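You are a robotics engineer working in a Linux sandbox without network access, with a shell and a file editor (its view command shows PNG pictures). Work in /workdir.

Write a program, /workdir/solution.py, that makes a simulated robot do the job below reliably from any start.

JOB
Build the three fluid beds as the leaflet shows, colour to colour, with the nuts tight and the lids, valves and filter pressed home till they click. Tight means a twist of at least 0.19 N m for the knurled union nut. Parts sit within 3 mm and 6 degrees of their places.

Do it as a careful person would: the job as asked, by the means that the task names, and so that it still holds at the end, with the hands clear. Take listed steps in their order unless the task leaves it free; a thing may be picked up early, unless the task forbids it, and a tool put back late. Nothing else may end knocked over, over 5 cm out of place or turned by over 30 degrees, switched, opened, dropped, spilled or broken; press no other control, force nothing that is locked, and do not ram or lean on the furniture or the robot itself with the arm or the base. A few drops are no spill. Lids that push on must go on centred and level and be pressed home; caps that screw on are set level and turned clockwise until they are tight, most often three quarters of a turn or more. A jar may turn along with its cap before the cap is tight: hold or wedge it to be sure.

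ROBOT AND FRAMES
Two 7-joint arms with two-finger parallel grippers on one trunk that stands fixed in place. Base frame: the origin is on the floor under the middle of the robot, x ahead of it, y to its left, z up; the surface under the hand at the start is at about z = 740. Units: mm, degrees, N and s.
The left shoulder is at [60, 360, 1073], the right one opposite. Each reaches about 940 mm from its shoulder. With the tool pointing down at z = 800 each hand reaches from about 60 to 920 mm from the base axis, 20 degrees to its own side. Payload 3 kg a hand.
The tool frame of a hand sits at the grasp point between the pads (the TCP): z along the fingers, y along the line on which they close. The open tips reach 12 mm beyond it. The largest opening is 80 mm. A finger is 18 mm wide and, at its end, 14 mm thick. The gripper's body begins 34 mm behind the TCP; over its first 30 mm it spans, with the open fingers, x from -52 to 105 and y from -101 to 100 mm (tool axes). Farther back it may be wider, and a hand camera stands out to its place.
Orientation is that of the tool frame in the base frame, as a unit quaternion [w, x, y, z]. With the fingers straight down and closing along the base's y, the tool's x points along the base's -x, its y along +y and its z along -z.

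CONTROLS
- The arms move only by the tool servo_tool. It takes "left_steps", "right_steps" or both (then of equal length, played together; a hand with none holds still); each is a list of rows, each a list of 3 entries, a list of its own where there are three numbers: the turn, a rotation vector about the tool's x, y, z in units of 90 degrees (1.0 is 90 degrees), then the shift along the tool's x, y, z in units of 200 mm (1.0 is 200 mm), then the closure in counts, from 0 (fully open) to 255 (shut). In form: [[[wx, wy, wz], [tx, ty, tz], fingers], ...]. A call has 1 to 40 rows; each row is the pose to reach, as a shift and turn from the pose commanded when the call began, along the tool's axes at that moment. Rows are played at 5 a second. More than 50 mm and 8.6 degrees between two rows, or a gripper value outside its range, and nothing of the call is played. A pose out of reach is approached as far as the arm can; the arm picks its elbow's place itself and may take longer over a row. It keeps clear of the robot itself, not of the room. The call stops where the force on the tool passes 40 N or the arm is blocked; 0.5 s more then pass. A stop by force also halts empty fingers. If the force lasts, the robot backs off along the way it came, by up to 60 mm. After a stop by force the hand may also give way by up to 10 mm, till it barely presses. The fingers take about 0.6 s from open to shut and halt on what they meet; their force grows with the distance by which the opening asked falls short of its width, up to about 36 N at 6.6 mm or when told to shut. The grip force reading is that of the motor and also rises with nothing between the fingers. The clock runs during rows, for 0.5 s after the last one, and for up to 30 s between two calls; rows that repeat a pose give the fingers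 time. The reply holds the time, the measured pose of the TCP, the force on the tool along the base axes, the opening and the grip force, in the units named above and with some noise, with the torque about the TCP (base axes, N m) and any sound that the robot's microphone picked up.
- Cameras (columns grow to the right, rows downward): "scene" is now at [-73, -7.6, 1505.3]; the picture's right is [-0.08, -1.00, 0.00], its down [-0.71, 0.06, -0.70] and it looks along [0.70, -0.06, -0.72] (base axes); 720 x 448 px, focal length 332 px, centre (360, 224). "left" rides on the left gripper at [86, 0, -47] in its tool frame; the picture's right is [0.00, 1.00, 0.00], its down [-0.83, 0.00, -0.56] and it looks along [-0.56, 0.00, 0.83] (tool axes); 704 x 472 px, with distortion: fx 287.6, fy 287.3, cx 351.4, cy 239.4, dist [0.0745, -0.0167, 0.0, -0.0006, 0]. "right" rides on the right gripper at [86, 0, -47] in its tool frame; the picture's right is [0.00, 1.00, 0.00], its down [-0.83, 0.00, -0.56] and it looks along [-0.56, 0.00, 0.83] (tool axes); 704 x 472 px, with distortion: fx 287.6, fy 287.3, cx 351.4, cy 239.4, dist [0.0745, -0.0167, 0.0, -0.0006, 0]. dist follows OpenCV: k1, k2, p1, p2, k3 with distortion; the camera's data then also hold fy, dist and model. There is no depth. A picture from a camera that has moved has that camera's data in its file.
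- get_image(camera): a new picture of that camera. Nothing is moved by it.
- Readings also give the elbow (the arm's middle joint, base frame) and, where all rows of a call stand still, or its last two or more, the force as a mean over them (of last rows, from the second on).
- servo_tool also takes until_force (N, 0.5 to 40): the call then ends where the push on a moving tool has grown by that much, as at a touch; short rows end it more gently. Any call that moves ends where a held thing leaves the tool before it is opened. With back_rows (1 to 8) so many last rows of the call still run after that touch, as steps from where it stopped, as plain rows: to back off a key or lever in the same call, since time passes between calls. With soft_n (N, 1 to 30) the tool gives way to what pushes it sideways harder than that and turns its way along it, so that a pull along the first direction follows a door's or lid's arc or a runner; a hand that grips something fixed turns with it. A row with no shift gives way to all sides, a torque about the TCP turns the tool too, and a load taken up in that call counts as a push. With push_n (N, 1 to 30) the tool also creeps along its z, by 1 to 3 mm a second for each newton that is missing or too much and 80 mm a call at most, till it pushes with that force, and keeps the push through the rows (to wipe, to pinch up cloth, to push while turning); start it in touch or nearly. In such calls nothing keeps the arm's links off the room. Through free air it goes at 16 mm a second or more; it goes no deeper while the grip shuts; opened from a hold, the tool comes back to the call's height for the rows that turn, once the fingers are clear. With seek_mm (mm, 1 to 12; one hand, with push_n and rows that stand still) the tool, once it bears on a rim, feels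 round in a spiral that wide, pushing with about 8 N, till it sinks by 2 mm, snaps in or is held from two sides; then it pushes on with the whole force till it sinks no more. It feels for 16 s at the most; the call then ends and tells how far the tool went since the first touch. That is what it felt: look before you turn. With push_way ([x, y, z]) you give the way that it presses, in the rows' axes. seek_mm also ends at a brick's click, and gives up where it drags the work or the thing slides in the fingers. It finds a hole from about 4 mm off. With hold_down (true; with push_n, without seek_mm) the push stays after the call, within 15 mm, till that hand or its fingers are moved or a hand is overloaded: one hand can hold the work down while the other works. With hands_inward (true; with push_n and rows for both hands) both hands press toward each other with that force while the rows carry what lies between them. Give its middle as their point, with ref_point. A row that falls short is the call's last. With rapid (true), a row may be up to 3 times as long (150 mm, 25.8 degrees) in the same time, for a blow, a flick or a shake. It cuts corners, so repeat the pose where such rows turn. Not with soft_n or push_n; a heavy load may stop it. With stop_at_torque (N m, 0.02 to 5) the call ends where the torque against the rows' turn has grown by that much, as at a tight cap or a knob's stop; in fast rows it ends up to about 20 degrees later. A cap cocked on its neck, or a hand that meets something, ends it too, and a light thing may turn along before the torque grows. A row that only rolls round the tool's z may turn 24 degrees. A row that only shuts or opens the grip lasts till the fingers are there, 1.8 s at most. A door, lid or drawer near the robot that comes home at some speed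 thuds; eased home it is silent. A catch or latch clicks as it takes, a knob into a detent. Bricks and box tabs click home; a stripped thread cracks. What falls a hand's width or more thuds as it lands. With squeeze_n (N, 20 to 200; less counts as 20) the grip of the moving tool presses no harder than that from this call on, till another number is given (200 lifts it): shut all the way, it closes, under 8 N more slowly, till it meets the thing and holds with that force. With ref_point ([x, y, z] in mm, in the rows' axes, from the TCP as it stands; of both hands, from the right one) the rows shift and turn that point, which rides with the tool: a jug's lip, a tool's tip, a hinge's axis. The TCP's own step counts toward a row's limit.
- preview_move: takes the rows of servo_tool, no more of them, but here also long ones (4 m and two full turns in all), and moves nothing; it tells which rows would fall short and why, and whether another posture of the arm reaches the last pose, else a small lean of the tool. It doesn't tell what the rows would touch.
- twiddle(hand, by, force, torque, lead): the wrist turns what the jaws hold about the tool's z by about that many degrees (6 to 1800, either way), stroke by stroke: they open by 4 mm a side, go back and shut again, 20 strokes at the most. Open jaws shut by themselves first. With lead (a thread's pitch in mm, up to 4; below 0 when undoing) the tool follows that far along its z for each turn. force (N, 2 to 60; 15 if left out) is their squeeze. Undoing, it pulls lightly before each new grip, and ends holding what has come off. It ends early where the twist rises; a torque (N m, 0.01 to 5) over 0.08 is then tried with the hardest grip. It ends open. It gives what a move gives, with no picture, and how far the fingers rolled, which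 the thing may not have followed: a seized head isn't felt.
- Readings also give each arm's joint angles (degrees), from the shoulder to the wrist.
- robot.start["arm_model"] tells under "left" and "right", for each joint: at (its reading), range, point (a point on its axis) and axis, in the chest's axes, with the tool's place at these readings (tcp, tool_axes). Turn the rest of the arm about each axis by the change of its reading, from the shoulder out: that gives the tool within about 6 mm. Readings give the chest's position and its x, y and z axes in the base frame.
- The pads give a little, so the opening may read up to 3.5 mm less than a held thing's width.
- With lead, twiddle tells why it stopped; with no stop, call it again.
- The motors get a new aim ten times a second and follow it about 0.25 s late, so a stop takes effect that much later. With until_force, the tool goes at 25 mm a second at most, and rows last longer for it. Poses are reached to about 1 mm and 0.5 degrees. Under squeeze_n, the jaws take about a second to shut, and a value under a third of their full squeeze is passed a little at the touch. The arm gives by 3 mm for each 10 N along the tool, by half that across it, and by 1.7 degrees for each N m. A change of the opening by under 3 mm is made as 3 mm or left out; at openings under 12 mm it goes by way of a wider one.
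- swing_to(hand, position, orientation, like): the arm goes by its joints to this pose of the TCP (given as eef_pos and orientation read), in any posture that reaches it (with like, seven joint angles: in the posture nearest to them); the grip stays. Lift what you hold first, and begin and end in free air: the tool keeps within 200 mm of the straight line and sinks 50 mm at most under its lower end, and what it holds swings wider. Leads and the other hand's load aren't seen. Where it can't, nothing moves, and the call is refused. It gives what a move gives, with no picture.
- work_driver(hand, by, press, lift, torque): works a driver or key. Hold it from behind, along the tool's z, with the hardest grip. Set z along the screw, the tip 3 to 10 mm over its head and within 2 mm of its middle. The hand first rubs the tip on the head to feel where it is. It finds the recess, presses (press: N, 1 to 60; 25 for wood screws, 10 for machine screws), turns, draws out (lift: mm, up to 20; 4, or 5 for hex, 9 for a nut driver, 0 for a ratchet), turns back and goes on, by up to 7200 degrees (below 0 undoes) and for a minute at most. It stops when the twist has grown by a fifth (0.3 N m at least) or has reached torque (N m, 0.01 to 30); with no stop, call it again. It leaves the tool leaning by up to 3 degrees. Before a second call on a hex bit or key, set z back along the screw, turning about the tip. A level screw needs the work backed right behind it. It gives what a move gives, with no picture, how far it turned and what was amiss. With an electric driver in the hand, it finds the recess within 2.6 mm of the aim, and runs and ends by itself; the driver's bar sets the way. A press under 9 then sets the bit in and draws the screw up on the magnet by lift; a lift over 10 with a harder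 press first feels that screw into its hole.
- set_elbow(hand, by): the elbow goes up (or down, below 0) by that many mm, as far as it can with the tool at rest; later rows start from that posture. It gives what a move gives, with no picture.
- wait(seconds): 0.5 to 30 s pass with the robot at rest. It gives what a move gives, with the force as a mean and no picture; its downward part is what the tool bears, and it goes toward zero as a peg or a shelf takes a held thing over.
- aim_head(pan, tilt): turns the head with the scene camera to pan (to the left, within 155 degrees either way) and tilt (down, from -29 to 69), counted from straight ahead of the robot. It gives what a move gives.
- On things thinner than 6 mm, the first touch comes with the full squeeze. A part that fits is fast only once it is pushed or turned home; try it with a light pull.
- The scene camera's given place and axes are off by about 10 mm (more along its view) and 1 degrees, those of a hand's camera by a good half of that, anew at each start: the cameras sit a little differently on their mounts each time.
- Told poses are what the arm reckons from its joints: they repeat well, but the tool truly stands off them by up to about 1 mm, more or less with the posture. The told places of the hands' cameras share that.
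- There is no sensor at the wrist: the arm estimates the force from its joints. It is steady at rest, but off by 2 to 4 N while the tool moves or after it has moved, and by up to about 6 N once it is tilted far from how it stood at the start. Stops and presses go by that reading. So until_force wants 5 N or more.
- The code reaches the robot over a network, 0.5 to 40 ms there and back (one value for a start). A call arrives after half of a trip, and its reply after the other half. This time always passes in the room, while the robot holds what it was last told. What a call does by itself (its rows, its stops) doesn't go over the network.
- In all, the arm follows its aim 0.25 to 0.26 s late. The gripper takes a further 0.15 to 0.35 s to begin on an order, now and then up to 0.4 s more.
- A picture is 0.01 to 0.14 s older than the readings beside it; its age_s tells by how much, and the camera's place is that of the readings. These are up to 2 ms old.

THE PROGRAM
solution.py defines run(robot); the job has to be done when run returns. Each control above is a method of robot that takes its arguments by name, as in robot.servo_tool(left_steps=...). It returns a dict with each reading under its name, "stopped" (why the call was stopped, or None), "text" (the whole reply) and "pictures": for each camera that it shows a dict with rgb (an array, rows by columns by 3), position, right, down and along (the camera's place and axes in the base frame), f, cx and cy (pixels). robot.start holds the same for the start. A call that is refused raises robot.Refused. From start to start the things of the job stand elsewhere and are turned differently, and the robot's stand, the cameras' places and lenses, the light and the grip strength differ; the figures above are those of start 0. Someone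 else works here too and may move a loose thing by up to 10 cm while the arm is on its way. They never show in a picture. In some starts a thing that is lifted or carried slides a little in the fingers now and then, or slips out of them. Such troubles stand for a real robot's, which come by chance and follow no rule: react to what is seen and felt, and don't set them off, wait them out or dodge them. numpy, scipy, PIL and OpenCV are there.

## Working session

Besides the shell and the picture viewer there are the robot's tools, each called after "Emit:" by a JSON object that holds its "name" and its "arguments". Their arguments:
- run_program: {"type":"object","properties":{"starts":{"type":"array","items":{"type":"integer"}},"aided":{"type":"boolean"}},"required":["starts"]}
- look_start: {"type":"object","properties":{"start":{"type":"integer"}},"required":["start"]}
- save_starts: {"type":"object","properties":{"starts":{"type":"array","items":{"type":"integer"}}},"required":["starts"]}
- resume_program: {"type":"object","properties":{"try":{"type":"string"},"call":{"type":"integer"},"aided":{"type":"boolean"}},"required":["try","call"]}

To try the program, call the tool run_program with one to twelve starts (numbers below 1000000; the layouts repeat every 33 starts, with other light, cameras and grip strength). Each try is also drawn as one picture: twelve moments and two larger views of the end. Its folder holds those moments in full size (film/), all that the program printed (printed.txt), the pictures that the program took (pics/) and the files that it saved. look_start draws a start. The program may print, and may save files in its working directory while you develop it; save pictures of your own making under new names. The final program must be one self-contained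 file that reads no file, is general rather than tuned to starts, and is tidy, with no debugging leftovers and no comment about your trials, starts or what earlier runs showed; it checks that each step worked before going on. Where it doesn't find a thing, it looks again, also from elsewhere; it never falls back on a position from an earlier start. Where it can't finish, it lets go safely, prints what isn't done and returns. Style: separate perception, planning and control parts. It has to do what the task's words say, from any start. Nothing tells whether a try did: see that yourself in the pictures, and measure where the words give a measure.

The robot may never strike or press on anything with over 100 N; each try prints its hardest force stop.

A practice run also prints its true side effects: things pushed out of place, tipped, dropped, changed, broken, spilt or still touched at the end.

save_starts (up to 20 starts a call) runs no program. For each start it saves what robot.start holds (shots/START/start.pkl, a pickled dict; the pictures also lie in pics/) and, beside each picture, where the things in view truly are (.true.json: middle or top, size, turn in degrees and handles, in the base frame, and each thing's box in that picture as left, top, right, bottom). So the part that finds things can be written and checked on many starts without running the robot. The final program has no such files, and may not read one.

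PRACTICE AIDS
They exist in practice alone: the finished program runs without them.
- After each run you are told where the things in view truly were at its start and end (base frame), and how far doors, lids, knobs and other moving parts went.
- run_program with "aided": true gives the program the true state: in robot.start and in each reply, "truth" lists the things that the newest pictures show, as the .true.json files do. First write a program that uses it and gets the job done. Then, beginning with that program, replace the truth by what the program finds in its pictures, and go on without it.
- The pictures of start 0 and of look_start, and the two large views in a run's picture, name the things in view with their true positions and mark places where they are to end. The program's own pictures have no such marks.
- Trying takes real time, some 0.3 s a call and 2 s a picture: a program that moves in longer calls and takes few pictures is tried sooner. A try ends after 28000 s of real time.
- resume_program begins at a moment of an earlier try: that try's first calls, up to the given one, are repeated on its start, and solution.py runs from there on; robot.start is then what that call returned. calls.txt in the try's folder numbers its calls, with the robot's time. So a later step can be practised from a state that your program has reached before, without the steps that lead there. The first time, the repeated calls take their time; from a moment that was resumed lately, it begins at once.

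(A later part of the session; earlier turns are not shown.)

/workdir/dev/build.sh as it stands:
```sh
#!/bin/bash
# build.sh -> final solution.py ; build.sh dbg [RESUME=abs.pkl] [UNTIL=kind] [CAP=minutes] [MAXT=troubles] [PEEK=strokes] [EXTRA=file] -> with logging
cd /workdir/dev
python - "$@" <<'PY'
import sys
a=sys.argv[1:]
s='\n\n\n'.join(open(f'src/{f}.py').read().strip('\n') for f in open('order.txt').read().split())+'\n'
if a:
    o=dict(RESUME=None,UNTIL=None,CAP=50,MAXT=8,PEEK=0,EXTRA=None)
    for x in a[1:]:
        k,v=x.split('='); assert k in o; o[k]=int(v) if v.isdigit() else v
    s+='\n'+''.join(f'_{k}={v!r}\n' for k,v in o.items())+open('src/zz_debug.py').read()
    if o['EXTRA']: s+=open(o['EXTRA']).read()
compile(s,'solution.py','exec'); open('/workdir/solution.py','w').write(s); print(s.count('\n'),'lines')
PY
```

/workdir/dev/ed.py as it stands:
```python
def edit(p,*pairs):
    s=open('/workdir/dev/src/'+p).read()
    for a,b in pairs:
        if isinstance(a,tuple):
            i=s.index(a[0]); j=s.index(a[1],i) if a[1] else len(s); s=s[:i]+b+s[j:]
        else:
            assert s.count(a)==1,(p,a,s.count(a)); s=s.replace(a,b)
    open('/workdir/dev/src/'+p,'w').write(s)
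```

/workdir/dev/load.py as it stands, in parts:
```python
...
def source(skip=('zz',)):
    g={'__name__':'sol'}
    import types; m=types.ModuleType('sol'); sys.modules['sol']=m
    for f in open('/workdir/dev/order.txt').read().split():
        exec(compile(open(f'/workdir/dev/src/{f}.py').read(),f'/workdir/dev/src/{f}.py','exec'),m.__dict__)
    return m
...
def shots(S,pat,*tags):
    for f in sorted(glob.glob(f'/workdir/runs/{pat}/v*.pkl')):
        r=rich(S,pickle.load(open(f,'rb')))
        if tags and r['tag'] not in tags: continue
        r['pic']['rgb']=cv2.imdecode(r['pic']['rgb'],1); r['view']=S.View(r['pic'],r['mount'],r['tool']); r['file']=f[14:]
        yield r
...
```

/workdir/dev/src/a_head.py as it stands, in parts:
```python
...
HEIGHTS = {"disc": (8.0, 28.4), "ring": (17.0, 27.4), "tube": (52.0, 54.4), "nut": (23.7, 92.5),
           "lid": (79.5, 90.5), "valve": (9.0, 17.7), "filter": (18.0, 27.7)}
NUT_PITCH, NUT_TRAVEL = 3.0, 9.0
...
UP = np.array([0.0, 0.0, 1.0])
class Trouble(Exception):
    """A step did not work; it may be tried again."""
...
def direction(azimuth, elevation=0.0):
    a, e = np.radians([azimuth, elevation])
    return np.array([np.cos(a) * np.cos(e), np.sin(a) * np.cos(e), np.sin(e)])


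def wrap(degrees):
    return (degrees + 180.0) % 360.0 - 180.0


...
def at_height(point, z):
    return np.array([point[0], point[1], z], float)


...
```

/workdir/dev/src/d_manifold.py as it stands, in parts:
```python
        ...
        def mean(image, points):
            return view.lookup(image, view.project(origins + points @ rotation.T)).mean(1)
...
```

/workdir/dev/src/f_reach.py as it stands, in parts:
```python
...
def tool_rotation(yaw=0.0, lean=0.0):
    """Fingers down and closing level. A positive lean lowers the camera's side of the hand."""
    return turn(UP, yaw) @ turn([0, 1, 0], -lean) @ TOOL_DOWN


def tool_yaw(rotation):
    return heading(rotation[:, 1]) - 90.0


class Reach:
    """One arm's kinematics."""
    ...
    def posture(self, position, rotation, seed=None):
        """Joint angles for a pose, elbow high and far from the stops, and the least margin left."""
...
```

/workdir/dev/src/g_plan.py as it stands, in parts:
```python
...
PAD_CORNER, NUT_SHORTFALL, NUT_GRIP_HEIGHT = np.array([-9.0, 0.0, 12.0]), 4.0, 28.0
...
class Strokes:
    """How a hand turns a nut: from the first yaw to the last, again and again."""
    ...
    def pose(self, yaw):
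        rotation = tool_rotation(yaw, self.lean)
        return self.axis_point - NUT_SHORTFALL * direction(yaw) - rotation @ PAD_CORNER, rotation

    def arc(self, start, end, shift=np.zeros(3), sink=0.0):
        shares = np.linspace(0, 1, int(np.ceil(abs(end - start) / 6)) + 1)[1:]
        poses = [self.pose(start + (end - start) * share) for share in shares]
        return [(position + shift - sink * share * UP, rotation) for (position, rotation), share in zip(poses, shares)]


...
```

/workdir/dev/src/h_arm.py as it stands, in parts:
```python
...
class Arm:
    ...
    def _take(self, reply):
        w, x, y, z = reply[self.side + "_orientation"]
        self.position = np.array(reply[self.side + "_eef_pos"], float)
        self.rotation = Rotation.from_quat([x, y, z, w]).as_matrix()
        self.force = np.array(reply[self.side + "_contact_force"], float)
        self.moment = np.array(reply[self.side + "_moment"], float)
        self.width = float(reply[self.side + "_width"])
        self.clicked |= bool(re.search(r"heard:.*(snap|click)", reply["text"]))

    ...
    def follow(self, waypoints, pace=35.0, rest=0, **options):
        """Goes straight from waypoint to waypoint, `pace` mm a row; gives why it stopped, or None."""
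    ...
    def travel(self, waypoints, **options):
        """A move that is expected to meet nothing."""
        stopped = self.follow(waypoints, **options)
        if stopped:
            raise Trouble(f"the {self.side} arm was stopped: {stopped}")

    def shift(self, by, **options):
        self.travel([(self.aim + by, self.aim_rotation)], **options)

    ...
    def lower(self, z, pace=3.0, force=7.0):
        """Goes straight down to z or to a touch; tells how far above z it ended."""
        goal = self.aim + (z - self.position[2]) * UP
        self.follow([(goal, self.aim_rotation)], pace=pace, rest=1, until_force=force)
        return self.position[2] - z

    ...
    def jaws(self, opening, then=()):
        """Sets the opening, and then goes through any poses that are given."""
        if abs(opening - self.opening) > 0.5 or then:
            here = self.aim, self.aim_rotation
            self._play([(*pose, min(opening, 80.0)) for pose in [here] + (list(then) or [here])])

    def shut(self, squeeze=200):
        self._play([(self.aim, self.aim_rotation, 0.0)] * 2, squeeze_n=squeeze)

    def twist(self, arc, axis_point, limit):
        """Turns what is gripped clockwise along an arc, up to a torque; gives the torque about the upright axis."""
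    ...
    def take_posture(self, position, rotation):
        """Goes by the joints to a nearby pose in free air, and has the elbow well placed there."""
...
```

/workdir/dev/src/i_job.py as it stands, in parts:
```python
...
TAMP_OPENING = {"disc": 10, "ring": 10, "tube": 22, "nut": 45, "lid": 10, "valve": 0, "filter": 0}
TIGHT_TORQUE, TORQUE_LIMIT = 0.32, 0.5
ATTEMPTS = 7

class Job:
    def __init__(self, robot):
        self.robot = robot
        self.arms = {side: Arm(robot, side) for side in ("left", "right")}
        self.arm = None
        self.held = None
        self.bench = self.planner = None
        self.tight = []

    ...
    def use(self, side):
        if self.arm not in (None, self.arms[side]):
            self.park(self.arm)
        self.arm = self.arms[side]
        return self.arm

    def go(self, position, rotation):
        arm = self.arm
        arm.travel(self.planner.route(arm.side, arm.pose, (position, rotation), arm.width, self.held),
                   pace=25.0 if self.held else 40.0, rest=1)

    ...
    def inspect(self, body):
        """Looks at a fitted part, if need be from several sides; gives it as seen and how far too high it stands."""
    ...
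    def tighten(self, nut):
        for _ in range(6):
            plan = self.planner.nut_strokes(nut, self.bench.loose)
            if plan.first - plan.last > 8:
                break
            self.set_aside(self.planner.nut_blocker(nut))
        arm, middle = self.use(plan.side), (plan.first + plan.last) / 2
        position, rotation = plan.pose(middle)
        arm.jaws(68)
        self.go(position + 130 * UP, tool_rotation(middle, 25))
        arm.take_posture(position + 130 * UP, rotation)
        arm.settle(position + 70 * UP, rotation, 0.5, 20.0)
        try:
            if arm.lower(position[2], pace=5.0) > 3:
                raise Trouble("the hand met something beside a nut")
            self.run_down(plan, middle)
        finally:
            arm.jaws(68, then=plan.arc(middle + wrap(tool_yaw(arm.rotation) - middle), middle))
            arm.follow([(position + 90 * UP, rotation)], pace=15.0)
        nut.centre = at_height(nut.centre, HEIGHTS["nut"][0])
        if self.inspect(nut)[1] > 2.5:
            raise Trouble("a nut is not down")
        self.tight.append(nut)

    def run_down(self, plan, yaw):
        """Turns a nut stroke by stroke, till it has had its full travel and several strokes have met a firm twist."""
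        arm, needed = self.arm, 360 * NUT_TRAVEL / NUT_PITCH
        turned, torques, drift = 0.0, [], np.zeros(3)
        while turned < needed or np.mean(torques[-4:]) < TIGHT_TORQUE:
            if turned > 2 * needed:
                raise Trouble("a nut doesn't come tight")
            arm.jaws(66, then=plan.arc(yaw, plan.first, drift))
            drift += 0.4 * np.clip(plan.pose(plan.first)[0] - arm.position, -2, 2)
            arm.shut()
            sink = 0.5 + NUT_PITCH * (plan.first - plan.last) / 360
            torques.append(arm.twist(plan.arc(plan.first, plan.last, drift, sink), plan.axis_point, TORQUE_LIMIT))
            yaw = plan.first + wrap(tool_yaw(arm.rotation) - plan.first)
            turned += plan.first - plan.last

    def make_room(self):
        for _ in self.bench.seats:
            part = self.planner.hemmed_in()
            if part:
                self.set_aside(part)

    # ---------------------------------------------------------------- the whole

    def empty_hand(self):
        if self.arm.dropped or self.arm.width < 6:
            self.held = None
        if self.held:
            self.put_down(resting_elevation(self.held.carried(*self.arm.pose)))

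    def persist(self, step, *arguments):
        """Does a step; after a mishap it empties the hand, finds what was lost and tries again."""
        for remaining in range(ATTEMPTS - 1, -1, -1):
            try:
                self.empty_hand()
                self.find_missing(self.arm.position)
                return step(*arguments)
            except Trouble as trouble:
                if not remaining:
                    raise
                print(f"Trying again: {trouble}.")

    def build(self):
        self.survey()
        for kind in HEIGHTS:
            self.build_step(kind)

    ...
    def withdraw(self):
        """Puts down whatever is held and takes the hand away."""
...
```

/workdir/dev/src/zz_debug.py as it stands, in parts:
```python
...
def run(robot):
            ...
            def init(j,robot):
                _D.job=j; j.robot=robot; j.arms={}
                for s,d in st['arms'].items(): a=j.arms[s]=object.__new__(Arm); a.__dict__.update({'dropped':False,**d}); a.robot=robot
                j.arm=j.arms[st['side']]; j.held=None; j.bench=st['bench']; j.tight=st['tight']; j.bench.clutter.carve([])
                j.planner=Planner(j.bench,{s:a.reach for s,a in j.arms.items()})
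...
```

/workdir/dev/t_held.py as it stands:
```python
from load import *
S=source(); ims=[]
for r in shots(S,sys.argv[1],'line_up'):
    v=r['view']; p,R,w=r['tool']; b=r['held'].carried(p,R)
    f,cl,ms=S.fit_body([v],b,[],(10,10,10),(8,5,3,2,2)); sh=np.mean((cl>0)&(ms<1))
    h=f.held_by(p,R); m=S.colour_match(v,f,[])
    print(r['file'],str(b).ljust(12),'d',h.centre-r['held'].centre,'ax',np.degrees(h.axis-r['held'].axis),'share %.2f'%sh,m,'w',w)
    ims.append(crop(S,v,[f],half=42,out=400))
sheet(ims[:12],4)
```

```bash
cd /workdir/runs/017_start6; head -22 log.txt | cut -c1-170; grep -E "twist|tighten|seen" log.txt | awk '{$1="";$2="";printf "%s |", $0}' | sed 's/twist //g; s/\.0\b//g; s/  */ /g' | fold -w 4000; echo; tail -45 log.txt | grep -v "^ *File\|~~" | head -22| cut -c1-330
```

```text
 355      0  persist  nut [ 0.  95.  32.7] t0 h0
 355      0   find_missing [645.3 -59.6 893.2]
 355      0   tighten nut [ 0.  95.  32.7] t0 h0
 356    528      . servo r 8 [607.9 134.5 926.5] F [1.6 0.6 0.7] Mz 0.06 w 68.4 q [ 55  37 -12  92 -22  40  76] 
 357    530      . swing r 0 [607.4 135.  927.1] F [-0.5 -2.6  0.7] Mz 0.22 w 68.4 q [ 94  55 -57 100 -10  24  81] 
 358    532      . servo r 6 [608.4 135.5 866.3] F [0.9 0.  1.8] Mz -0.02 w 68.4 q [ 92  62 -54  98  -8  21  86] 
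 359    533      . servo r 3 [608.4 135.5 866.3] F [0.5 0.2 1.8] Mz 0.01 w 68.4 q [ 92  62 -54  98  -8  21  85] 
 360    534      . servo r 3 [608.6 135.7 867.7] F [0.2 0.1 0.9] Mz -0.03 w 68.4 q [ 92  62 -54  98  -8  21  85] 
 361    536      . servo r 3 [607.2 134.3 866.3] F [0.2 0.4 0.7] Mz 0.0 w 68.4 q [ 92  61 -54  98  -8  21  85] 
 362    537      . servo r 3 [607.7 136.  867.3] F [-0.7 -0.3  0.8] Mz -0.03 w 68.4 q [ 92  62 -54  98  -8  21  85] 
 363    540      . servo r 16 until_f [608.5 135.6 796.4] F [-0.7 -1.1  3.2] Mz 0.0 w 68.4 q [ 90  70 -52  94  -7  19  89] 
 364    542      . servo r 5 [608.6 129.5 796.1] F [0.9 0.2 2.8] Mz 0.01 w 65.4 q [ 88  68 -52 102 -13  -4  81] 
 365    544      . servo r 2 [608.8 128.3 796.5] F [ 2.7 -0.6  2.7] Mz -0.05 w 56.4 q [ 88  68 -51 102 -13  -4  81] 
 366    546      . servo r 7 stop_at [611.5 139.7 796.3] F [ 1.8 -5.3  1.8] Mz -0.15 w 56.1 q [ 87  74 -52  79  -1  44  97] 
 366    546    twist -0.05 
 367    548      . servo r 8 [608.1 129.5 796.9] F [-0.1  0.6  2.2] Mz -0.06 w 66.0 q [ 88  68 -51 102 -12  -4  80] 
 368    550      . servo r 2 [608.4 128.1 797. ] F [-1.6 -1.4  2.9] Mz -0.11 w 57.0 q [ 88  68 -51 102 -12  -4  80] 
 369    552      . servo r 7 stop_at [611.  140.  796.5] F [ 3.1 -3.   1.4] Mz 0.04 w 57.0 q [ 88  74 -52  79   0  43  97] 
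 369    552    twist 0.15 
 370    554      . servo r 8 [607.7 129.7 796.6] F [-1.9 -1.9  0.7] Mz 0.02 w 66.0 q [ 88  68 -51 102 -11  -4  79] 
 371    556      . servo r 2 [608.5 128.  796.6] F [ 0.4 -4.4  1. ] Mz 0.12 w 56.1 q [ 88  68 -52 102 -11  -4  79] 
 372    558      . servo r 7 stop_at [610.4 140.  796.3] F [-0.6 -2.   2. ] Mz -0.04 w 55.5 q [ 88  75 -53  79   1  43  96] 
 tighten nut [ 0. 95. 32.7] t0 h0 | -0.05 | 0.15 | -0.20 | -0.12 ([627, 130, 800], -118, 0) | -0.20 | 0.26 | 0.20 | 0.37 ([627, 130, 798], 94, 0) | 0.20 | 0.04 | -0.25 | 0.13 ([627, 130, 797], -55, 0) | -0.09 | 0.27 | 0.21 | -0.04 ([627, 130, 796], 154, 0) | 0.15 | 0.36 | -0.04 | -0.10 ([627, 130, 795], 9, 0) | 0.12 | 0.34 | -0.06 | -0.02 ([627, 130, 793], -140, 0) | -0.04 | 0.21 | -0.05 | -0.05 ([627, 130, 792], 72, 0) | 0.29 | 0.50 | 0.50 | 0.44 ([627, 130, 792], 32, 0) | seen nut [626.5 130.9 791.7] t2 h75 rise -0.1 true [627, 130, 792] tilt 0 err [-0.5 0.9 -0.3] | tighten nut [ 0. 0. 32.7] t0 h0 | 0.01 | 0.08 | -0.04 | 0.06 ([627, 35, 801], 126, 0) | -0.08 | -0.15 | -0.06 | 0.05 ([627, 35, 800], 79, 0) | -0.08 | 0.05 | 0.12 | 0.26 ([627, 35, 800], 35, 0) | -0.09 | -0.14 | -0.01 | 0.10 ([627, 35, 799], -9, 0) | 0.02 | -0.06 | -0.33 | -0.19 ([627, 35, 799], -56, 0) | 0.08 | -0.29 | 0.17 | -0.12 ([627, 35, 799], -98, 0) | 0.01 | -0.07 | 0.39 | 0.18 ([627, 35, 798], -141, 0) | -0.20 | 0.23 | 0.07 | -0.16 ([627, 35, 798], 175, 0) | 0.11 | -0.14 | -0.08 | 0.08 ([627, 35, 798], 133, 0) | 0.20 | 0.06 | 0.10 | 0.10 ([627, 35, 797], 88, 0) | -0.13 | 0.04 | 0.03 | -0.05 ([627, 35, 797], 44, 0) | -0.24 | 0.26 | 0.00 | 0.02 ([627, 35, 796], -1, 0) | 0.03 | -0.11 | 0.08 | 0.16 ([627, 35, 796], -46, 0) | 0.17 | -0.18 | 0.11 | 0.14 ([627, 35, 796], -87, 0) | 0.22 | -0.13 | -0.03 | -0.02 ([627, 35, 795], -129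, 0) | 0.21 | 0.06 | 0.13 | 0.13 ([627, 35, 795], -174, 0) | 0.26 | -0.11 | 0.02 | 0.24 ([627, 35, 795], 142, 0) | 0.10 | -0.19 | 0.08 | -0.05 ([627, 35, 794], 103, 0) | -0.01 | 0.05 | -0.01 | -0.09 ([627, 35, 794], 61, 0) | -0.07 | 0.10 | 0.06 | 0.05 ([627, 35, 794], 19, 0) | -0.03 | -0.04 | -0.35 | -0.07 ([627, 35, 793], -26, 0) | 0.01 | 0.24 | 0.23 | 0.14 ([627, 35, 793], -71, 0) | -0.21 | 0.09 | 0.17 | 0.21 ([627, 35, 793], -114, 0) | -0.14 | -0.19 | 0.01 | 0.11 ([627, 35, 792], -158, 0) | -0.10 | 0.30 | 0.40 | -0.17 ([627, 35, 792], 171, 0) | 0.50 | 0.50 | -0.02 | 0.50 ([627, 35, 792], 171, 0) | tighten nut [ 0. 0. 23.7] t0 h0 | tighten nut [ 0. 0. 23.7] t0 h0 | tighten nut [ 0. 0. 23.7] t0 h0 | line 1868, in tighten | |
 819   1258      . servo r 5 [613.9  29.8 917.3] F [1.6 0.3 0.2] Mz 0.18 w 68.1 q [  60   47  -22   76  161  -33 -118]  ght hand out of reach, approached as far as the arm can: row 1 (row 1: joint 5, 6 at its end (1 is at the shoulder); short by 10.0 mm and 0.0 degrees)
 819   1258    TROUBLE the right arm was stopped: out of reach
 819   1258   find_missing [613.9  29.8 917.3]
 819   1258   tighten nut [ 0.   0.  23.7] t0 h0
 820   1259      . servo r 5 [612.8  29.6 926.2] F [0.3 1.1 0.4] Mz -0.1 w 68.1 q [  60   46  -22   77  160  -33 -118]  ight hand out of reach, approached as far as the arm can: row 2 (row 2: joint 5, 6 at its end (1 is at the shoulder); short by 5.0 mm and 7.0 degrees)
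 820   1259    TROUBLE the right arm was stopped: out of reach
 820   1259  Traceback (most recent call last):
    r=f(self,*a,**k)
    self.go(position + 130 * UP, tool_rotation(middle, 25))
    arm.travel(self.planner.route(arm.side, arm.pose, (position, rotation), arm.width, self.held),
               pace=25.0 if self.held else 40.0, rest=1)
               ^^^^^^^^^^^^^^^^^^^^^^^^^^^^^^^^^^^^^^^^^
    raise Trouble(f"the {self.side} arm was stopped: {stopped}")
<run_path>.Trouble: the right arm was stopped: out of reach

During handling of the above exception, another exception occurred:

Traceback (most recent call last):
```

```bash
cd /workdir
cd runs/017_start6; grep -n "tighten" log.txt | head -3; sed -n '135,152p' log.txt | cut -c1-200; awk '$1>=798 && $1<=818' log.txt | cut -c1-420
```

```text
3: 355      0   tighten nut [ 0.  95.  32.7] t0 h0
149: 471    747   tighten nut [ 0.   0.  32.7] t0 h0
577: 817   1256   tighten nut [ 0.   0.  23.7] t0 h0
 463    733    twist 0.50 
 464    735      . servo r 3 [609.1 129.3 797.9] F [-0.2 -1.   1.3] Mz 0.02 w 65.7 q [ 89  69 -49 102  12  -4  57] 
 465    737      . servo r 2 [608.9 128.3 798.2] F [-0.4 -3.5  0.4] Mz 0.18 w 57.3 q [ 89  69 -50 102  13  -4  57] 
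 466    740      . servo r 7 stop_at [603.8 143.3 797.3] F [-18.9  -4.8   4.3] Mz 0.34 w 51.6 q [ 94  82 -62  80  18  44  86] 
 467    740    twist 0.44 ([627.0, 130.0, 792.0], 32.0, 0)
 468    743      . servo r 4 [608.7 135.  797.3] F [ 0.3 -1.2 -1.5] Mz -0.05 w 68.1 q [ 96  78 -58  94  18  20  73] 
 469    744      . servo r 6 [609.8 135.1 887.1] F [-0.5 -0.7 -0.1] Mz -0.06 w 68.1 q [ 98  68 -62  98  16  23  68] 
 469    744    inspect nut [ 0.  95.  23.7] t0 h0
 470    747       . servo r 8 [626.2 131.  886.9] F [-1.1 -1.2 -0.7] Mz -0.02 w 68.1 q [ 72  49 -36  88  20  39  34] 
 471    747       look inspect
 471    747     seen nut [626.5 130.9 791.7] t2 h75 rise -0.1 true [627.0, 130.0, 792.0] tilt 0 err [-0.5  0.9 -0.3]
 471    747   CKPT 12 1
 471    747  persist  nut [ 0.   0.  32.7] t0 h0
 471    747   find_missing [626.2 131.  886.9]
 471    747   tighten nut [ 0.   0.  32.7] t0 h0
 472    749      . servo r 7 [609.   36.  927.7] F [ 0.  0. -1.] Mz 0.07 w 68.1 q [ 81  35 -45 113  16  23  31] 
 473    750      . swing r 0 [606.9  36.1 926. ] F [ 0.1 -0.2 -0.6] Mz -0.07 w 68.1 q [ 97  50 -59 122  16  -3  46] 
 474    752      . servo r 5 [607.5  35.7 867.7] F [-0.8 -0.3  0.1] Mz -0.01 w 68.1 q [ 93  56 -54 120  18  -7  48] 
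 798   1226      . servo r 3 [608.2  34.6 797.2] F [ 1.1 -1.5  1.1] Mz 0.17 w 66.0 q [ 71  57 -24 107  62 -24  -8] 
 799   1228      . servo r 2 [608.4  33.1 797.6] F [ 1.4 -5.   1.5] Mz 0.16 w 57.3 q [ 71  57 -24 107  62 -24  -8] 
 800   1229      . servo r 2 stop_at [608.8  36.4 795.5] F [ 2.9 -4.   0. ] Mz 0.01 w 56.4 q [100  81 -57 106  74   6  18] 
 801   1229    twist -0.17 ([627.0, 35.0, 792.0], 171.0, 0)
 802   1231      . servo r 3 [607.9  33.7 797. ] F [ 0.8 -1.1 -0.1] Mz 0.18 w 66.3 q [ 70  56 -22 107  62 -24  -9] 
 803   1233      . servo r 2 [607.9  33.  796.9] F [ 0.4 -3.6  0.7] Mz 0.27 w 56.7 q [ 70  56 -22 107  62 -25  -9] 
 804   1234      . servo r 2 stop_at [604.1  33.2 796. ] F [-8.1 -5.6 -0.5] Mz -0.24 w 54.6 q [ 74  58 -26 106  68 -22 -10] STOP stopped in row 2 (right hand): the torque grew by the amount asked; the commanded pose is now the measured one
 804   1234    twist 0.50 
 805   1236      . servo r 2 [607.2  34.8 797.1] F [1.4 2.4 0.8] Mz -0.16 w 66.0 q [ 70  57 -23 107  62 -24  -8] 
 806   1238      . servo r 2 [608.6  33.4 797.3] F [ 1.  -1.   3.2] Mz -0.14 w 57.0 q [ 69  56 -22 107  61 -25  -8] 
 807   1239      . servo r 2 stop_at [609.2  34.2 795.1] F [ 1.6 -4.8  0.4] Mz -0.04 w 57.3 q [ 81  63 -34 104  76 -15 -11] STOP stopped in row 2 (right hand): the torque grew by the amount asked; the commanded pose is now the measured one
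 807   1239    twist 0.50 
 808   1241      . servo r 2 [604.5  34.3 797.3] F [ 0.5 -0.4  0.6] Mz 0.09 w 66.3 q [ 67  56 -18 106  65 -27 -14] 
 809   1242      . servo r 2 [602.9  32.6 797.6] F [-5.3 -5.3  4.3] Mz -0.05 w 53.7 q [ 67  55 -18 106  65 -27 -14] 
 810   1244      . servo r 2 stop_at [599.   37.3 797.6] F [-14.3  -7.    4.2] Mz -0.17 w 50.7 q [ 67  62 -17  87 106 -32 -48] 
 810   1244    twist -0.02 
 811   1247      . servo r 3 [605.6  33.7 796.9] F [ 1.2 -0.3  0.7] Mz 0.07 w 66.3 q [ 95  75 -52 100 116   2 -37] 
 812   1248      . servo r 2 [605.6  32.7 796.6] F [ 0.  -4.8 -0.1] Mz 0.13 w 55.8 q [ 95  75 -52 100 116   2 -37] 
 813   1250      . servo r 2 stop_at [595.2  36.9 796. ] F [-9.4 -3.1  1. ] Mz -0.07 w 46.8 q [ 71  62 -21  89 108 -28 -47] STOP stopped in row 2 (right hand): the torque grew by the amount asked; the commanded pose is now the measured one
 814   1250    twist 0.50 ([627.0, 35.0, 792.0], 171.0, 0)
 815   1252      . servo r 2 [611.2  36.4 796.5] F [0.3 0.  0.7] Mz 0.06 w 68.1 q [ 74  62 -27  93 102 -21 -41] 
 816   1254      . servo r 7 [608.6  34.8 887. ] F [ 1.3 -1.2  0.4] Mz 0.04 w 68.1 q [ 68  49 -20  94 109 -28 -60] 
 816   1254    inspect nut [ 0.   0.  23.7] t0 h0
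 817   1256       . servo r 8 [615.1  33.9 886.5] F [ 0.7 -0.5 -1.9] Mz 0.12 w 68.1 q [  60   52  -23   74  162  -33 -118]  ight hand out of reach, approached as far as the arm can: row 4 (row 4: joint 5, 6 at its end (1 is at the shoulder); short by 4.0 mm and 6.0 degrees)
 817   1256     TROUBLE the right arm was stopped: out of reach
 817   1256   find_missing [615.1  33.9 886.5]
 817   1256   tighten nut [ 0.   0.  23.7] t0 h0
 818   1257      . servo r 6 [614.1  32.  905. ] F [-0.4  0.5 -1.3] Mz 0.08 w 68.1 q [  60   49  -23   75  161  -33 -118]  ght hand out of reach, approached as far as the arm can: row 2 (row 2: joint 5, 6 at its end (1 is at the shoulder); short by 21.0 mm and 1.0 degrees)
 818   1257    TROUBLE the right arm was stopped: out of reach
 818   1257   find_missing [614.1  32.  905. ]
 818   1257   tighten nut [ 0.   0.  23.7] t0 h0
```

```bash
cd /workdir/runs/017_start6; awk '$1>=475 && $1<=800' log.txt | grep "stop_at" | sed 's/.*F \(\[[^]]*\]\).* w \([0-9.]*\) q/\1 \2/' | awk 'NR%4==1' | paste - - ; cd /workdir/dev; cat > t_nut.py <<'EOF'
from load import *
S=source()
start=pickle.load(open('../shots/0/start.pkl','rb')); RE={s:S.Reach(start,s) for s in('left','right')}
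print(RE['left'].low,RE['left'].high,RE['right'].low,RE['right'].high)
for x in (627,677):
  for y in (-110,-15,35,85,180):
    o=[]
    for s in RE:
        pl=S.Strokes(s,np.array([x,y,796.]),50,0,0); q,m=RE[s].posture(*pl.pose(0)); o.append(f'{s[0]} {q.round().astype(int)} {m:.0f}')
    print(x,y,*o)
EOF
python t_nut.py
```

```text
[-4.7 -4.6  2.4] 57.0 [ 93  69 -52 114  24  -4  55] 	[-3.1 -5.8  1.2] 56.1 [ 94  69 -52 113  30  -4  50] 
[-1.5 -3.1  0. ] 55.8 [ 94  70 -51 112  36  -3  45] 	[-2.1 -1.5  2.1] 56.1 [ 94  71 -51 112  43  -3  39] 
[-1.3 -3.3  2.6] 55.8 [ 96  73 -52 110  52   0  32] 	[ 0.1 -3.5  1.9] 55.5 [100  80 -56 107  72   5  19] 
[-5.4 -2.2  0.9] 54.9 [100  81 -57 106  74   6  18] 	[ 4.1 -1.6  0.6] 57.0 [100  81 -57 106  74   6  17] 
[ 5.2 -2.2  1.2] 57.0 [100  80 -57 106  73   6  18] 	[ 2.8 -2.1  0.1] 57.0 [100  81 -57 106  74   6  18] 
[-3.4 -2.2  0.7] 55.5 [100  81 -57 106  74   6  18] 	[-1.8 -2.6  0.3] 55.5 [100  80 -56 107  72   6  20] 
[ 2.6 -2.3 -0.8] 55.5 [100  80 -56 107  72   5  18] 	[-1.4 -2.9  1.3] 55.2 [100  80 -57 106  72   6  18] 
[-0.7 -5.1  0.3] 55.5 [100  80 -57 106  73   6  18] 	[ 0.8 -4.2  1.2] 55.2 [100  79 -56 107  71   5  19] 
[ 3.4 -2.8 -0.7] 55.5 [100  81 -57 106  73   7  19] 	[-1.1  0.3 -0.5] 55.2 [100  80 -57 106  74   6  17] 
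[-4.  -0.9 -0.2] 55.5 [100  80 -57 107  72   6  19] 	[ 4.9  0.5 -0.6] 57.0 [100  80 -57 106  73   6  18] 
[ 1.6 -2.1 -0.6] 57.0 [100  80 -57 106  72   6  19] 	[ 6.  -2.1 -0.2] 57.0 [100  80 -56 106  72   6  18] 
[-3.2 -0.8  2. ] 55.8 [100  80 -57 107  73   6  19] 	[ 0.1 -4.7  0.5] 55.8 [100  81 -57 106  73   7  19] 
[ 1.2 -1.8  0.2] 55.8 [100  80 -56 106  73   6  17] 	
[-164.  -99. -164.    6. -164.  -33. -209.] [164.  99. 164. 174. 164. 179. 119.] [-164.  -99. -164.    6. -164.  -33. -209.] [164.  99. 164. 174. 164. 179. 119.]
627 -110 l [ 91  70 -52 105  10  -1  65] 29 r [ 71  54 -39 131  17 -32  39] 1
627 -15 l [ 87  63 -47 118  23 -14  47] 19 r [ 84  61 -44 121  24 -19  42] 14
627 35 l [ 81  59 -42 124  23 -22  41] 11 r [ 89  65 -48 115  21 -11  50] 22
627 85 l [ 75  55 -40 129  19 -29  39] 4 r [ 91  69 -51 109  14  -4  60] 29
627 180 l [ 60  51 -35 137  10 -41  36] -8 r [ 88  72 -51  91  -2   9  77] 27
677 -110 l [ 82  71 -50  95   4   1  66] 28 r [ 63  55 -35 123  17 -29  33] 4
677 -15 l [ 80  65 -46 110  19 -12  46] 21 r [ 76  63 -43 113  22 -16  41] 17
677 35 l [ 74  61 -41 115  22 -19  38] 14 r [ 81  67 -47 107  17  -9  51] 24
677 85 l [ 67  57 -37 120  19 -26  34] 7 r [ 83  70 -50 100   9  -2  61] 29
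677 180 l [ 52  51 -30 128  11 -36  29] -3 r [ 78  73 -47  80  -8  12  78] 26
```

```bash
cd /workdir/dev; python - <<'EOF'
from ed import edit
edit('h_arm.py',
 ('''        self.width = float(reply''','''        self.forearm_roll = float(reply[self.side + "_joint angles"][4])
        self.width = float(reply'''))
edit('i_job.py',
 ('TIGHT_TORQUE, TORQUE_LIMIT = 0.32, 0.5','TIGHT_TORQUE, TORQUE_LIMIT = 0.28, 0.5'),
 ('''        if self.arm not in (None, self.arms[side]):
''','''        if self.arm and (self.arm.side != side or abs(self.arm.forearm_roll) > 100):
'''),
 (('        arm, middle = self.use(plan.side)','    def make_room'),'''        self.use(plan.side)
        torques, needed = [], 360 * NUT_TRAVEL / NUT_PITCH / (plan.first - plan.last)
        while not is_tight(torques, needed):
            if len(torques) > 1.6 * needed + 10:
                raise Trouble("a nut doesn't come tight")
            self.work_nut(plan, torques, needed)
        nut.centre = at_height(nut.centre, HEIGHTS["nut"][0])
        if self.inspect(nut)[1] > 2.5:
            raise Trouble("a nut is not down")
        self.tight.append(nut)

    def work_nut(self, plan, torques, needed):
        """One spell of strokes, which ends before the nearly straight wrist has wound itself up."""
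        arm = self.arm
        yaw = middle = (plan.first + plan.last) / 2
        position, rotation = plan.pose(middle)
        arm.jaws(68)
        if np.linalg.norm(position + 110 * UP - arm.position) > 10:
            self.go(position + 110 * UP, tool_rotation(middle, 25))
        arm.take_posture(position + 110 * UP, rotation)
        arm.travel([(position + 60 * UP, rotation)], pace=25.0)
        try:
            if arm.lower(position[2], pace=5.0) > 3:
                raise Trouble("the hand met something beside a nut")
            drift, roll = np.zeros(3), arm.forearm_roll
            for _ in range(40):
                arm.jaws(66, then=plan.arc(yaw, plan.first, drift))
                error = plan.pose(plan.first)[0] - arm.position
                if np.linalg.norm(error) > 2:
                    arm.shift(0.7 * error)
                drift += error if np.linalg.norm(error) > 2 else 0.3 * error
                arm.shut()
                sink = 0.5 + NUT_PITCH * (plan.first - plan.last) / 360
                torques.append(arm.twist(plan.arc(plan.first, plan.last, drift, sink), plan.axis_point, TORQUE_LIMIT))
                yaw = middle + wrap(tool_yaw(arm.rotation) - middle)
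                if is_tight(torques, needed) or abs(arm.forearm_roll - roll) > 28:
                    break
        finally:
            arm.jaws(68, then=plan.arc(yaw, middle))
            arm.follow([(position + 110 * UP, rotation)], pace=20.0)
        arm.take_posture(position + 110 * UP, rotation)

'''),
 ('class Job:','''def is_tight(torques, needed):
    """A nut is tight when, after most of its travel, the torque limit has ended two strokes or many were hard."""
    return len(torques) > 0.95 * needed and (sum(torque >= TORQUE_LIMIT for torque in torques[-5:]) >= 2
                                             or np.mean(torques[-8:]) > TIGHT_TORQUE)


class Job:'''),
 ('''                self.empty_hand()
                self.find_missing''','''                self.use(self.arm.side)
                self.empty_hand()
                self.find_missing'''))
edit('zz_debug.py',("{'dropped':False,**d}","{'dropped':False,'forearm_roll':0,**d}"))
edit('g_plan.py',('return self.axis_point - NUT_SHORTFALL * direction(yaw) - rotation @ PAD_CORNER, rotation','return self.axis_point - NUT_SHORTFALL * direction(yaw) - rotation @ (PAD_CORNER + [0, 0.8, 0]), rotation'))
EOF
python lint.py; ./build.sh dbg CAP=45 MAXT=5
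```

```text
long lines [1117, 1354, 1387, 1392, 1703, 1789, 1831]
2101 lines
```

```bash
cd /workdir/dev; echo "Job.slack_nuts=lambda j:[]" > x_nonuts.py; ./build.sh dbg RESUME=/workdir/runs/017_start6/ck471.pkl CAP=20 MAXT=3 EXTRA=x_nonuts.py
```

```text
2102 lines
```

Emit:
{"name": "resume_program", "arguments": {"try": "017_start6", "call": 471, "aided": true}}

```text
start 6: the program ran to its end; ended at 1450 s after 556 calls; force stops 0; side effects: fb valve0 is still touched; picture: runs/018_start6/film.png
truly, at the start (base frame, mm): porous disc middle [515.0, 97.0, 745.0], turned -138.0 degrees; sealing ring middle [411.0, 113.0, 744.0], turned -13.0 degrees; powder tube middle [761.0, -228.0, 771.0], turned -17.0 degrees; porous disc middle [641.0, 466.0, 745.0], turned -92.0 degrees; sealing ring middle [840.0, 324.0, 744.0], turned 10.0 degrees; powder tube middle [559.0, -237.0, 771.0], turned -170.0 degrees; porous disc middle [477.0, 345.0, 745.0], turned 178.0 degrees; sealing ring middle [723.0, 246.0, 744.0], turned -3.0 degrees; powder tube middle [469.0, -101.0, 771.0], turned 1.0 degrees; knurled union nut middle [468.0, -375.0, 749.0], turned 138.0 degrees; dust lid middle [695.0, 150.0, 747.0], turned 42.0 degrees; needle valve middle [365.0, 46.0, 748.0], turned -152.0 degrees; knurled union nut middle [448.0, -16.0, 749.0], turned 47.0 degrees; dust lid middle [602.0, 309.0, 747.0], turned -67.0 degrees; needle valve middle [680.0, -146.0, 748.0], turned 175.0 degrees; knurled union nut middle [764.0, -398.0, 749.0], turned -138.0 degrees
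truly, at the end (base frame, mm): powder tube middle [626.0, 130.0, 820.0], turned -48.0 degrees; powder tube middle [626.0, 35.0, 820.0], turned 160.0 degrees; powder tube middle [626.0, -60.0, 820.0], turned -59.0 degrees; knurled union nut middle [627.0, 35.0, 801.0], turned 171.0 degrees; dust lid middle [626.0, 130.0, 847.0], turned 56.0 degrees; needle valve middle [562.0, 129.0, 789.0], turned -103.0 degrees; knurled union nut middle [627.0, 130.0, 792.0], turned 32.0 degrees; dust lid middle [626.0, 35.0, 847.0], turned -37.0 degrees; needle valve middle [680.0, -146.0, 748.0], turned 175.0 degrees; knurled union nut middle [627.0, -60.0, 801.0], turned -104.0 degrees; dust lid middle [626.0, -60.0, 847.0], turned -43.0 degrees; needle valve middle [856.0, -265.0, 748.0], turned 83.0 degrees; air filter middle [674.0, -286.0, 753.0], turned -53.0 degrees; valve holder middle [760.0, -53.0, 749.0], turned -90.0 degrees; thick washer middle [550.0, -480.0, 744.0], turned -90.0 degrees; cavity insert middle [570.0, -555.0, 749.0], turned -87.0 degrees
Trying again: the valve doesn't go into its seat.
Trying again: the valve doesn't go into its seat.
Trying again: the valve doesn't go into its seat.
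~~~~~~~~~~^^^^^^^^^^^^^^^^
  File "solution.py", line 2025, in g
    r=f(self,*a,**k)
  File "solution.py", line 1935, in persist
    return step(*arguments)
  File "solution.py", line 2025, in g
    r=f(self,*a,**k)
  File "solution.py", line 1822, in fit
    self.insert(seat)
    ~~~~~~~~~~~^^^^^^
  File "solution.py", line 2031, in g
    if _D.troubles>_MAXT: raise SystemError('too many troubles')
                          ^^^^^^^^^^^^^^^^^^^^^^^^^^^^^^^^^^^^^^
SystemError: too many troubles

real 724 cpu 122
```

```bash
cd /workdir/runs/018_start6; grep -v " \. s\|look\b\|find_miss" log.txt | head -75 | cut -c1-210; n=$(grep -n "insert valve" log.txt | head -1 | cut -d: -f1); sed -n "$n,+28p" log.txt | cut -c1-230
```

```text
 471      0  persist 
 471      0   CKPT 12 1
 471      0  persist  purple lid [ 0.  95.  79.5] t0 h0
 471      0   fit purple lid [ 0.  95.  79.5] t0 h0
 471      0    take purple lid [695.2 150.4 746.6] t5 h-52 
 477    790     measure purple lid [695.2 150.4 746.6] t5 h-52  left
 477    790      -> purple lid [695.  150.1 745.9] t0 h0 true [695.0, 150.0, 747.0] tilt 0 err [-0.   0.1 -1.1]
 480    797     measure purple lid [695.  150.1 745.9] t0 h0  left
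 480    797      -> purple lid [695.5 150.3 745.8] t0 h0 true [695.0, 150.0, 747.0] tilt 0 err [ 0.5  0.3 -1.2]
 480    797     grip purple lid [695.5 150.3 745.8] t0 h0 
 488    808      held purple lid [-0.1  0.  12.7] t180 h180 left yaw -15 lean 0 open 59
 488    808    insert purple lid [ 0.  95.  79.5] t0 h0
 488    808     line_up purple lid [ 0.  95.  79.5] t0 h0
 491    811      inhand purple lid [-0.1  0.  12.7] -> [-0.9  0.6 12.5] swing 0.0 tilt 0.3 true [627.0, 130.0, 877.0] tilt 0 err [ 1.3 -0.4 -1.9]
 491    811      lined aim [627.6 129.9 847.9] nominal [627.5 129.9 847.7] depth 11.0
 503    826    check purple lid [ 0.  95.  79.5] t0 h0
 503    826     inspect purple lid [ 0.  95.  79.5] t0 h0
 505    827      seen purple lid [627.7 129.6 845.6] t1 h-158 rise -2.3 true [626.0, 130.0, 847.0] tilt 0 err [ 1.7 -0.4 -1.4]
 505    827   CKPT 13 1
 505    827  persist  green lid [ 0.   0.  79.5] t0 h0
 505    827   fit green lid [ 0.   0.  79.5] t0 h0
 505    827    take green lid [602.1 308.6 746.7] t2 h-98 
 508    832     measure green lid [602.1 308.6 746.7] t2 h-98  left
 508    832      -> green lid [601.4 308.2 746.3] t0 h0 true [602.0, 309.0, 747.0] tilt 0 err [-0.6 -0.8 -0.7]
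 511    836     measure green lid [601.4 308.2 746.3] t0 h0  left
 511    836      -> green lid [602.4 308.9 746.6] t0 h0 true [602.0, 309.0, 747.0] tilt 0 err [ 0.4 -0.1 -0.4]
 511    836     grip green lid [602.4 308.9 746.6] t0 h0 
 516    843      held green lid [ 0.3  0.  12.6] t180 h0 left yaw -30 lean 0 open 59
 516    843    insert green lid [ 0.   0.  79.5] t0 h0
 516    843     line_up green lid [ 0.   0.  79.5] t0 h0
 519    848      inhand green lid [ 0.3  0.  12.6] -> [-0.3  0.8 12.6] swing 0.2 tilt 0.2 true [627.0, 35.0, 875.0] tilt 0 err [ 0.6  0.2 -0.5]
 519    848      lined aim [627.5  35.  847.8] nominal [627.5  34.9 847.7] depth 11.0
 532    864    check green lid [ 0.   0.  79.5] t0 h0
 532    864     inspect green lid [ 0.   0.  79.5] t0 h0
 534    865      seen green lid [627.8  34.8 845.5] t1 h-172 rise -2.4 true [626.0, 35.0, 847.0] tilt 0 err [ 1.8 -0.2 -1.5]
 534    865   CKPT 14 1
 534    865  persist  orange lid [  0.  -95.   79.5] t0 h0
 534    865   fit orange lid [  0.  -95.   79.5] t0 h0
 534    865    take orange lid [761.9 362.4 746.6] t1 h-173 
 537    870     measure orange lid [761.9 362.4 746.6] t1 h-173  left
 537    870      -> orange lid [761.9 362.1 745.5] t0 h0 true [761.0, 363.0, 747.0] tilt 0 err [ 0.9 -0.9 -1.5]
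 540    876     measure orange lid [761.9 362.1 745.5] t0 h0  left
 540    876      -> orange lid [762.1 362.4 745.9] t0 h0 true [761.0, 363.0, 747.0] tilt 0 err [ 1.1 -0.6 -1.1]
 540    876     grip orange lid [762.1 362.4 745.9] t0 h0 
 549    888      held orange lid [-0.5 -0.  12.6] t180 h0 left yaw -15 lean 0 open 59
 549    888    insert orange lid [  0.  -95.   79.5] t0 h0
 549    888     line_up orange lid [  0.  -95.   79.5] t0 h0
 552    895      inhand orange lid [-0.5 -0.  12.6] -> [-0.9  0.8 12.5] swing 0.5 tilt 0.4 true [627.0, -59.0, 876.0] tilt 0 err [ 0.7  0.  -1.1]
 552    895      lined aim [627.6 -59.8 848.1] nominal [627.5 -60.1 847.7] depth 11.0
 566    912    check orange lid [  0.  -95.   79.5] t0 h0
 566    912     inspect orange lid [  0.  -95.   79.5] t0 h0
 568    914      seen orange lid [627.5 -60.3 845.7] t1 h169 rise -2.1 true [626.0, -60.0, 847.0] tilt 0 err [ 1.5 -0.3 -1.3]
 568    914   CKPT 15 1
 568    914  persist  valve [-64.  95.   9.] t0 h0
 568    914   fit valve [-64.  95.   9.] t0 h0
 568    914    take valve [365.4  46.2 749.3] t84 h-61 
 571    919     measure valve [365.4  46.2 749.3] t84 h-61  left
 571    919      -> valve [365.1  46.5 749.2] t84 h-62 true [365.0, 46.0, 748.0] tilt 84 err [0.1 0.5 1.2]
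 574    924     measure valve [365.1  46.5 749.2] t84 h-62  left
 574    924      -> valve [365.   46.4 748.6] t85 h-62 true [365.0, 46.0, 748.0] tilt 84 err [-0.   0.4  0.6]
 574    924     grip valve [365.   46.4 748.6] t85 h-62 
 579    931      held valve [ 3.1 -0.  16.8] t142 h180 left yaw -62 lean -47 open 29
 579    931    insert valve [-64.  95.   9.] t0 h0
 579    931     line_up valve [-64.  95.   9.] t0 h0
 582    936      inhand valve [ 3.1 -0.  16.8] -> [-0.7  0.2 18.8] swing 2.2 tilt 2.0 true [564.0, 131.0, 802.0] tilt 1 err [3.1 0.9 0.2]
 582    936      lined aim [563.3 130.  776.8] nominal [563.5 129.9 777.2] depth 8.7
 680   1044     TROUBLE the valve doesn't go into its seat
 680   1044   put_down 6.5
 683   1048    inhand valve [-0.7  0.2 18.8] -> [-0.7  0.1 18.1] swing 0.0 tilt 83.3 true [426.0, 115.0, 773.0] tilt 84 err [ 0.8  0.6 -2.6]
 688   1054   fit valve [-64.  95.   9.] t0 h0
 688   1054    take valve [426.3 115.3 748.4] t83 h30 
 691   1058     measure valve [426.3 115.3 748.4] t83 h30  left
 691   1058      -> valve [428.  113.2 748.1] t84 h29 true [428.0, 113.0, 748.0] tilt 84 err [0.  0.2 0.1]
 694   1062     measure valve [428.  113.2 748.1] t84 h29  left
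 694   1062      -> valve [428.2 113.3 747.6] t84 h29 true [428.0, 113.0, 748.0] tilt 84 err [ 0.2  0.3 -0.4]
 579    931    insert valve [-64.  95.   9.] t0 h0
 579    931     line_up valve [-64.  95.   9.] t0 h0
 580    935        . servo l 19 [556.1 127.4 816.9] F [ 0.  -0.8  2.5] Mz -0.15 w 16.8 q [ 87  44 -56 139 -18  -6  84] 
 581    936        . servo l 2 [556.  127.6 816.7] F [ 0.  -0.9  2.6] Mz -0.15 w 16.8 q [ 87  44 -56 139 -18  -6  84] 
 582    936        look line_up
 582    936      inhand valve [ 3.1 -0.  16.8] -> [-0.7  0.2 18.8] swing 2.2 tilt 2.0 true [564.0, 131.0, 802.0] tilt 1 err [3.1 0.9 0.2]
 582    936      lined aim [563.3 130.  776.8] nominal [563.5 129.9 777.2] depth 8.7
 583    938       . servo l 4 [552.2 126.1 804.1] F [-0.1 -0.1  1.5] Mz -0.1 w 16.8 q [ 84  44 -53 138 -18  -6  83] 
 584    939       . servo l 3 [553.4 126.2 802.8] F [-1.6  0.1  1.4] Mz -0.17 w 16.8 q [ 83  43 -52 138 -18  -5  83] 
 585    940       . servo l 3 [552.1 126.2 803.8] F [ 0.  -0.1  1.7] Mz -0.11 w 16.8 q [ 84  44 -53 138 -18  -6  83] 
 586    941       . servo l 3 [552.6 126.1 803.7] F [0.3 0.5 1.2] Mz -0.12 w 16.8 q [ 84  44 -53 138 -18  -6  83] 
 587    942       . servo l 9 until_f [552.6 125.5 800.7] F [ 0.2 -0.6  1.5] Mz -0.09 w 16.8 q [ 83  44 -52 138 -17  -6  83] STOP stopped in row 4 (left hand): the force on the tool changed by as much as was asked; the commanded p
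 588    943       . servo l 1 [552.7 125.8 803.9] F [ 0.3 -0.5  0.7] Mz -0.06 w 16.8 q [ 84  44 -53 138 -18  -6  83] 
 589    944       . servo l 3 [553.9 125.7 803.2] F [ 0.1 -0.8  1.6] Mz 0.01 w 16.8 q [ 83  43 -52 138 -18  -5  83] 
 590    945       . servo l 3 [554.  125.8 803.2] F [ 0.5 -0.7  1.9] Mz -0.03 w 16.8 q [ 82  43 -52 138 -18  -6  82] 
 591    946       . servo l 3 [553.5 126.1 804.1] F [ 0.7 -0.8  1.1] Mz 0.05 w 16.8 q [ 84  44 -53 138 -17  -6  83] 
 592    947       . servo l 3 [553.6 126.  803.1] F [ 0.9 -0.6  1.6] Mz -0.05 w 16.8 q [ 83  44 -53 138 -17  -6  83] 
 593    948       . servo l 3 [553.5 126.1 803.8] F [-0.2 -0.3  1.5] Mz -0.09 w 16.8 q [ 83  43 -52 138 -18  -5  82] 
 594    950       . servo l 9 until_f [553.2 125.9 800.9] F [-0.2  0.2  2.4] Mz -0.14 w 16.8 q [ 83  44 -52 138 -17  -5  82] STOP stopped in row 4 (left hand): the force on the tool changed by as much as was asked; the commanded p
 595    951       . servo l 1 [553.1 126.2 803.1] F [-0.5  0.   1.6] Mz -0.1 w 16.8 q [ 83  43 -52 138 -18  -5  82] 
 596    952       . servo l 3 [552.1 126.3 804. ] F [-0.2 -0.6  0.8] Mz -0.02 w 16.8 q [ 84  44 -53 138 -17  -6  83] 
 597    953       . servo l 3 [552.1 125.5 803.3] F [-0.4 -0.1  0.7] Mz -0.08 w 16.8 q [ 84  44 -53 138 -17  -6  83] 
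 598    954       . servo l 3 [552.2 125.4 803.3] F [ 0.3 -0.1  0.7] Mz -0.07 w 16.8 q [ 83  43 -52 138 -17  -5  83] 
 599    955       . servo l 3 [551.7 126.  803.4] F [-0.1 -0.1  1.2] Mz -0.08 w 16.8 q [ 84  44 -53 138 -17  -6  83] 
 600    956       . servo l 9 until_f [551.4 126.2 800.7] F [ 0.4 -0.1  2.3] Mz 0.02 w 16.8 q [ 84  44 -52 138 -17  -6  83] STOP stopped in row 4 (left hand): the force on the tool changed by as much as was asked; the commanded po
 601    957       . servo l 1 [551.5 126.1 803.3] F [-0.2 -0.4  0.9] Mz -0.12 w 16.8 q [ 84  44 -53 139 -17  -6  82] 
 602    958       . servo l 3 [552.4 127.1 804.2] F [-0.4 -0.2  1.3] Mz -0.09 w 16.8 q [ 83  43 -52 138 -17  -6  82] 
 603    959       . servo l 3 [552.6 127.1 803.2] F [ 0.2 -0.2  1.4] Mz 0.0 w 16.8 q [ 84  44 -53 138 -17  -6  82] 
 604    960       . servo l 3 [552.6 127.2 803.1] F [ 0.2 -0.1  1.4] Mz -0.01 w 16.8 q [ 84  44 -53 138 -17  -6  82] 
```

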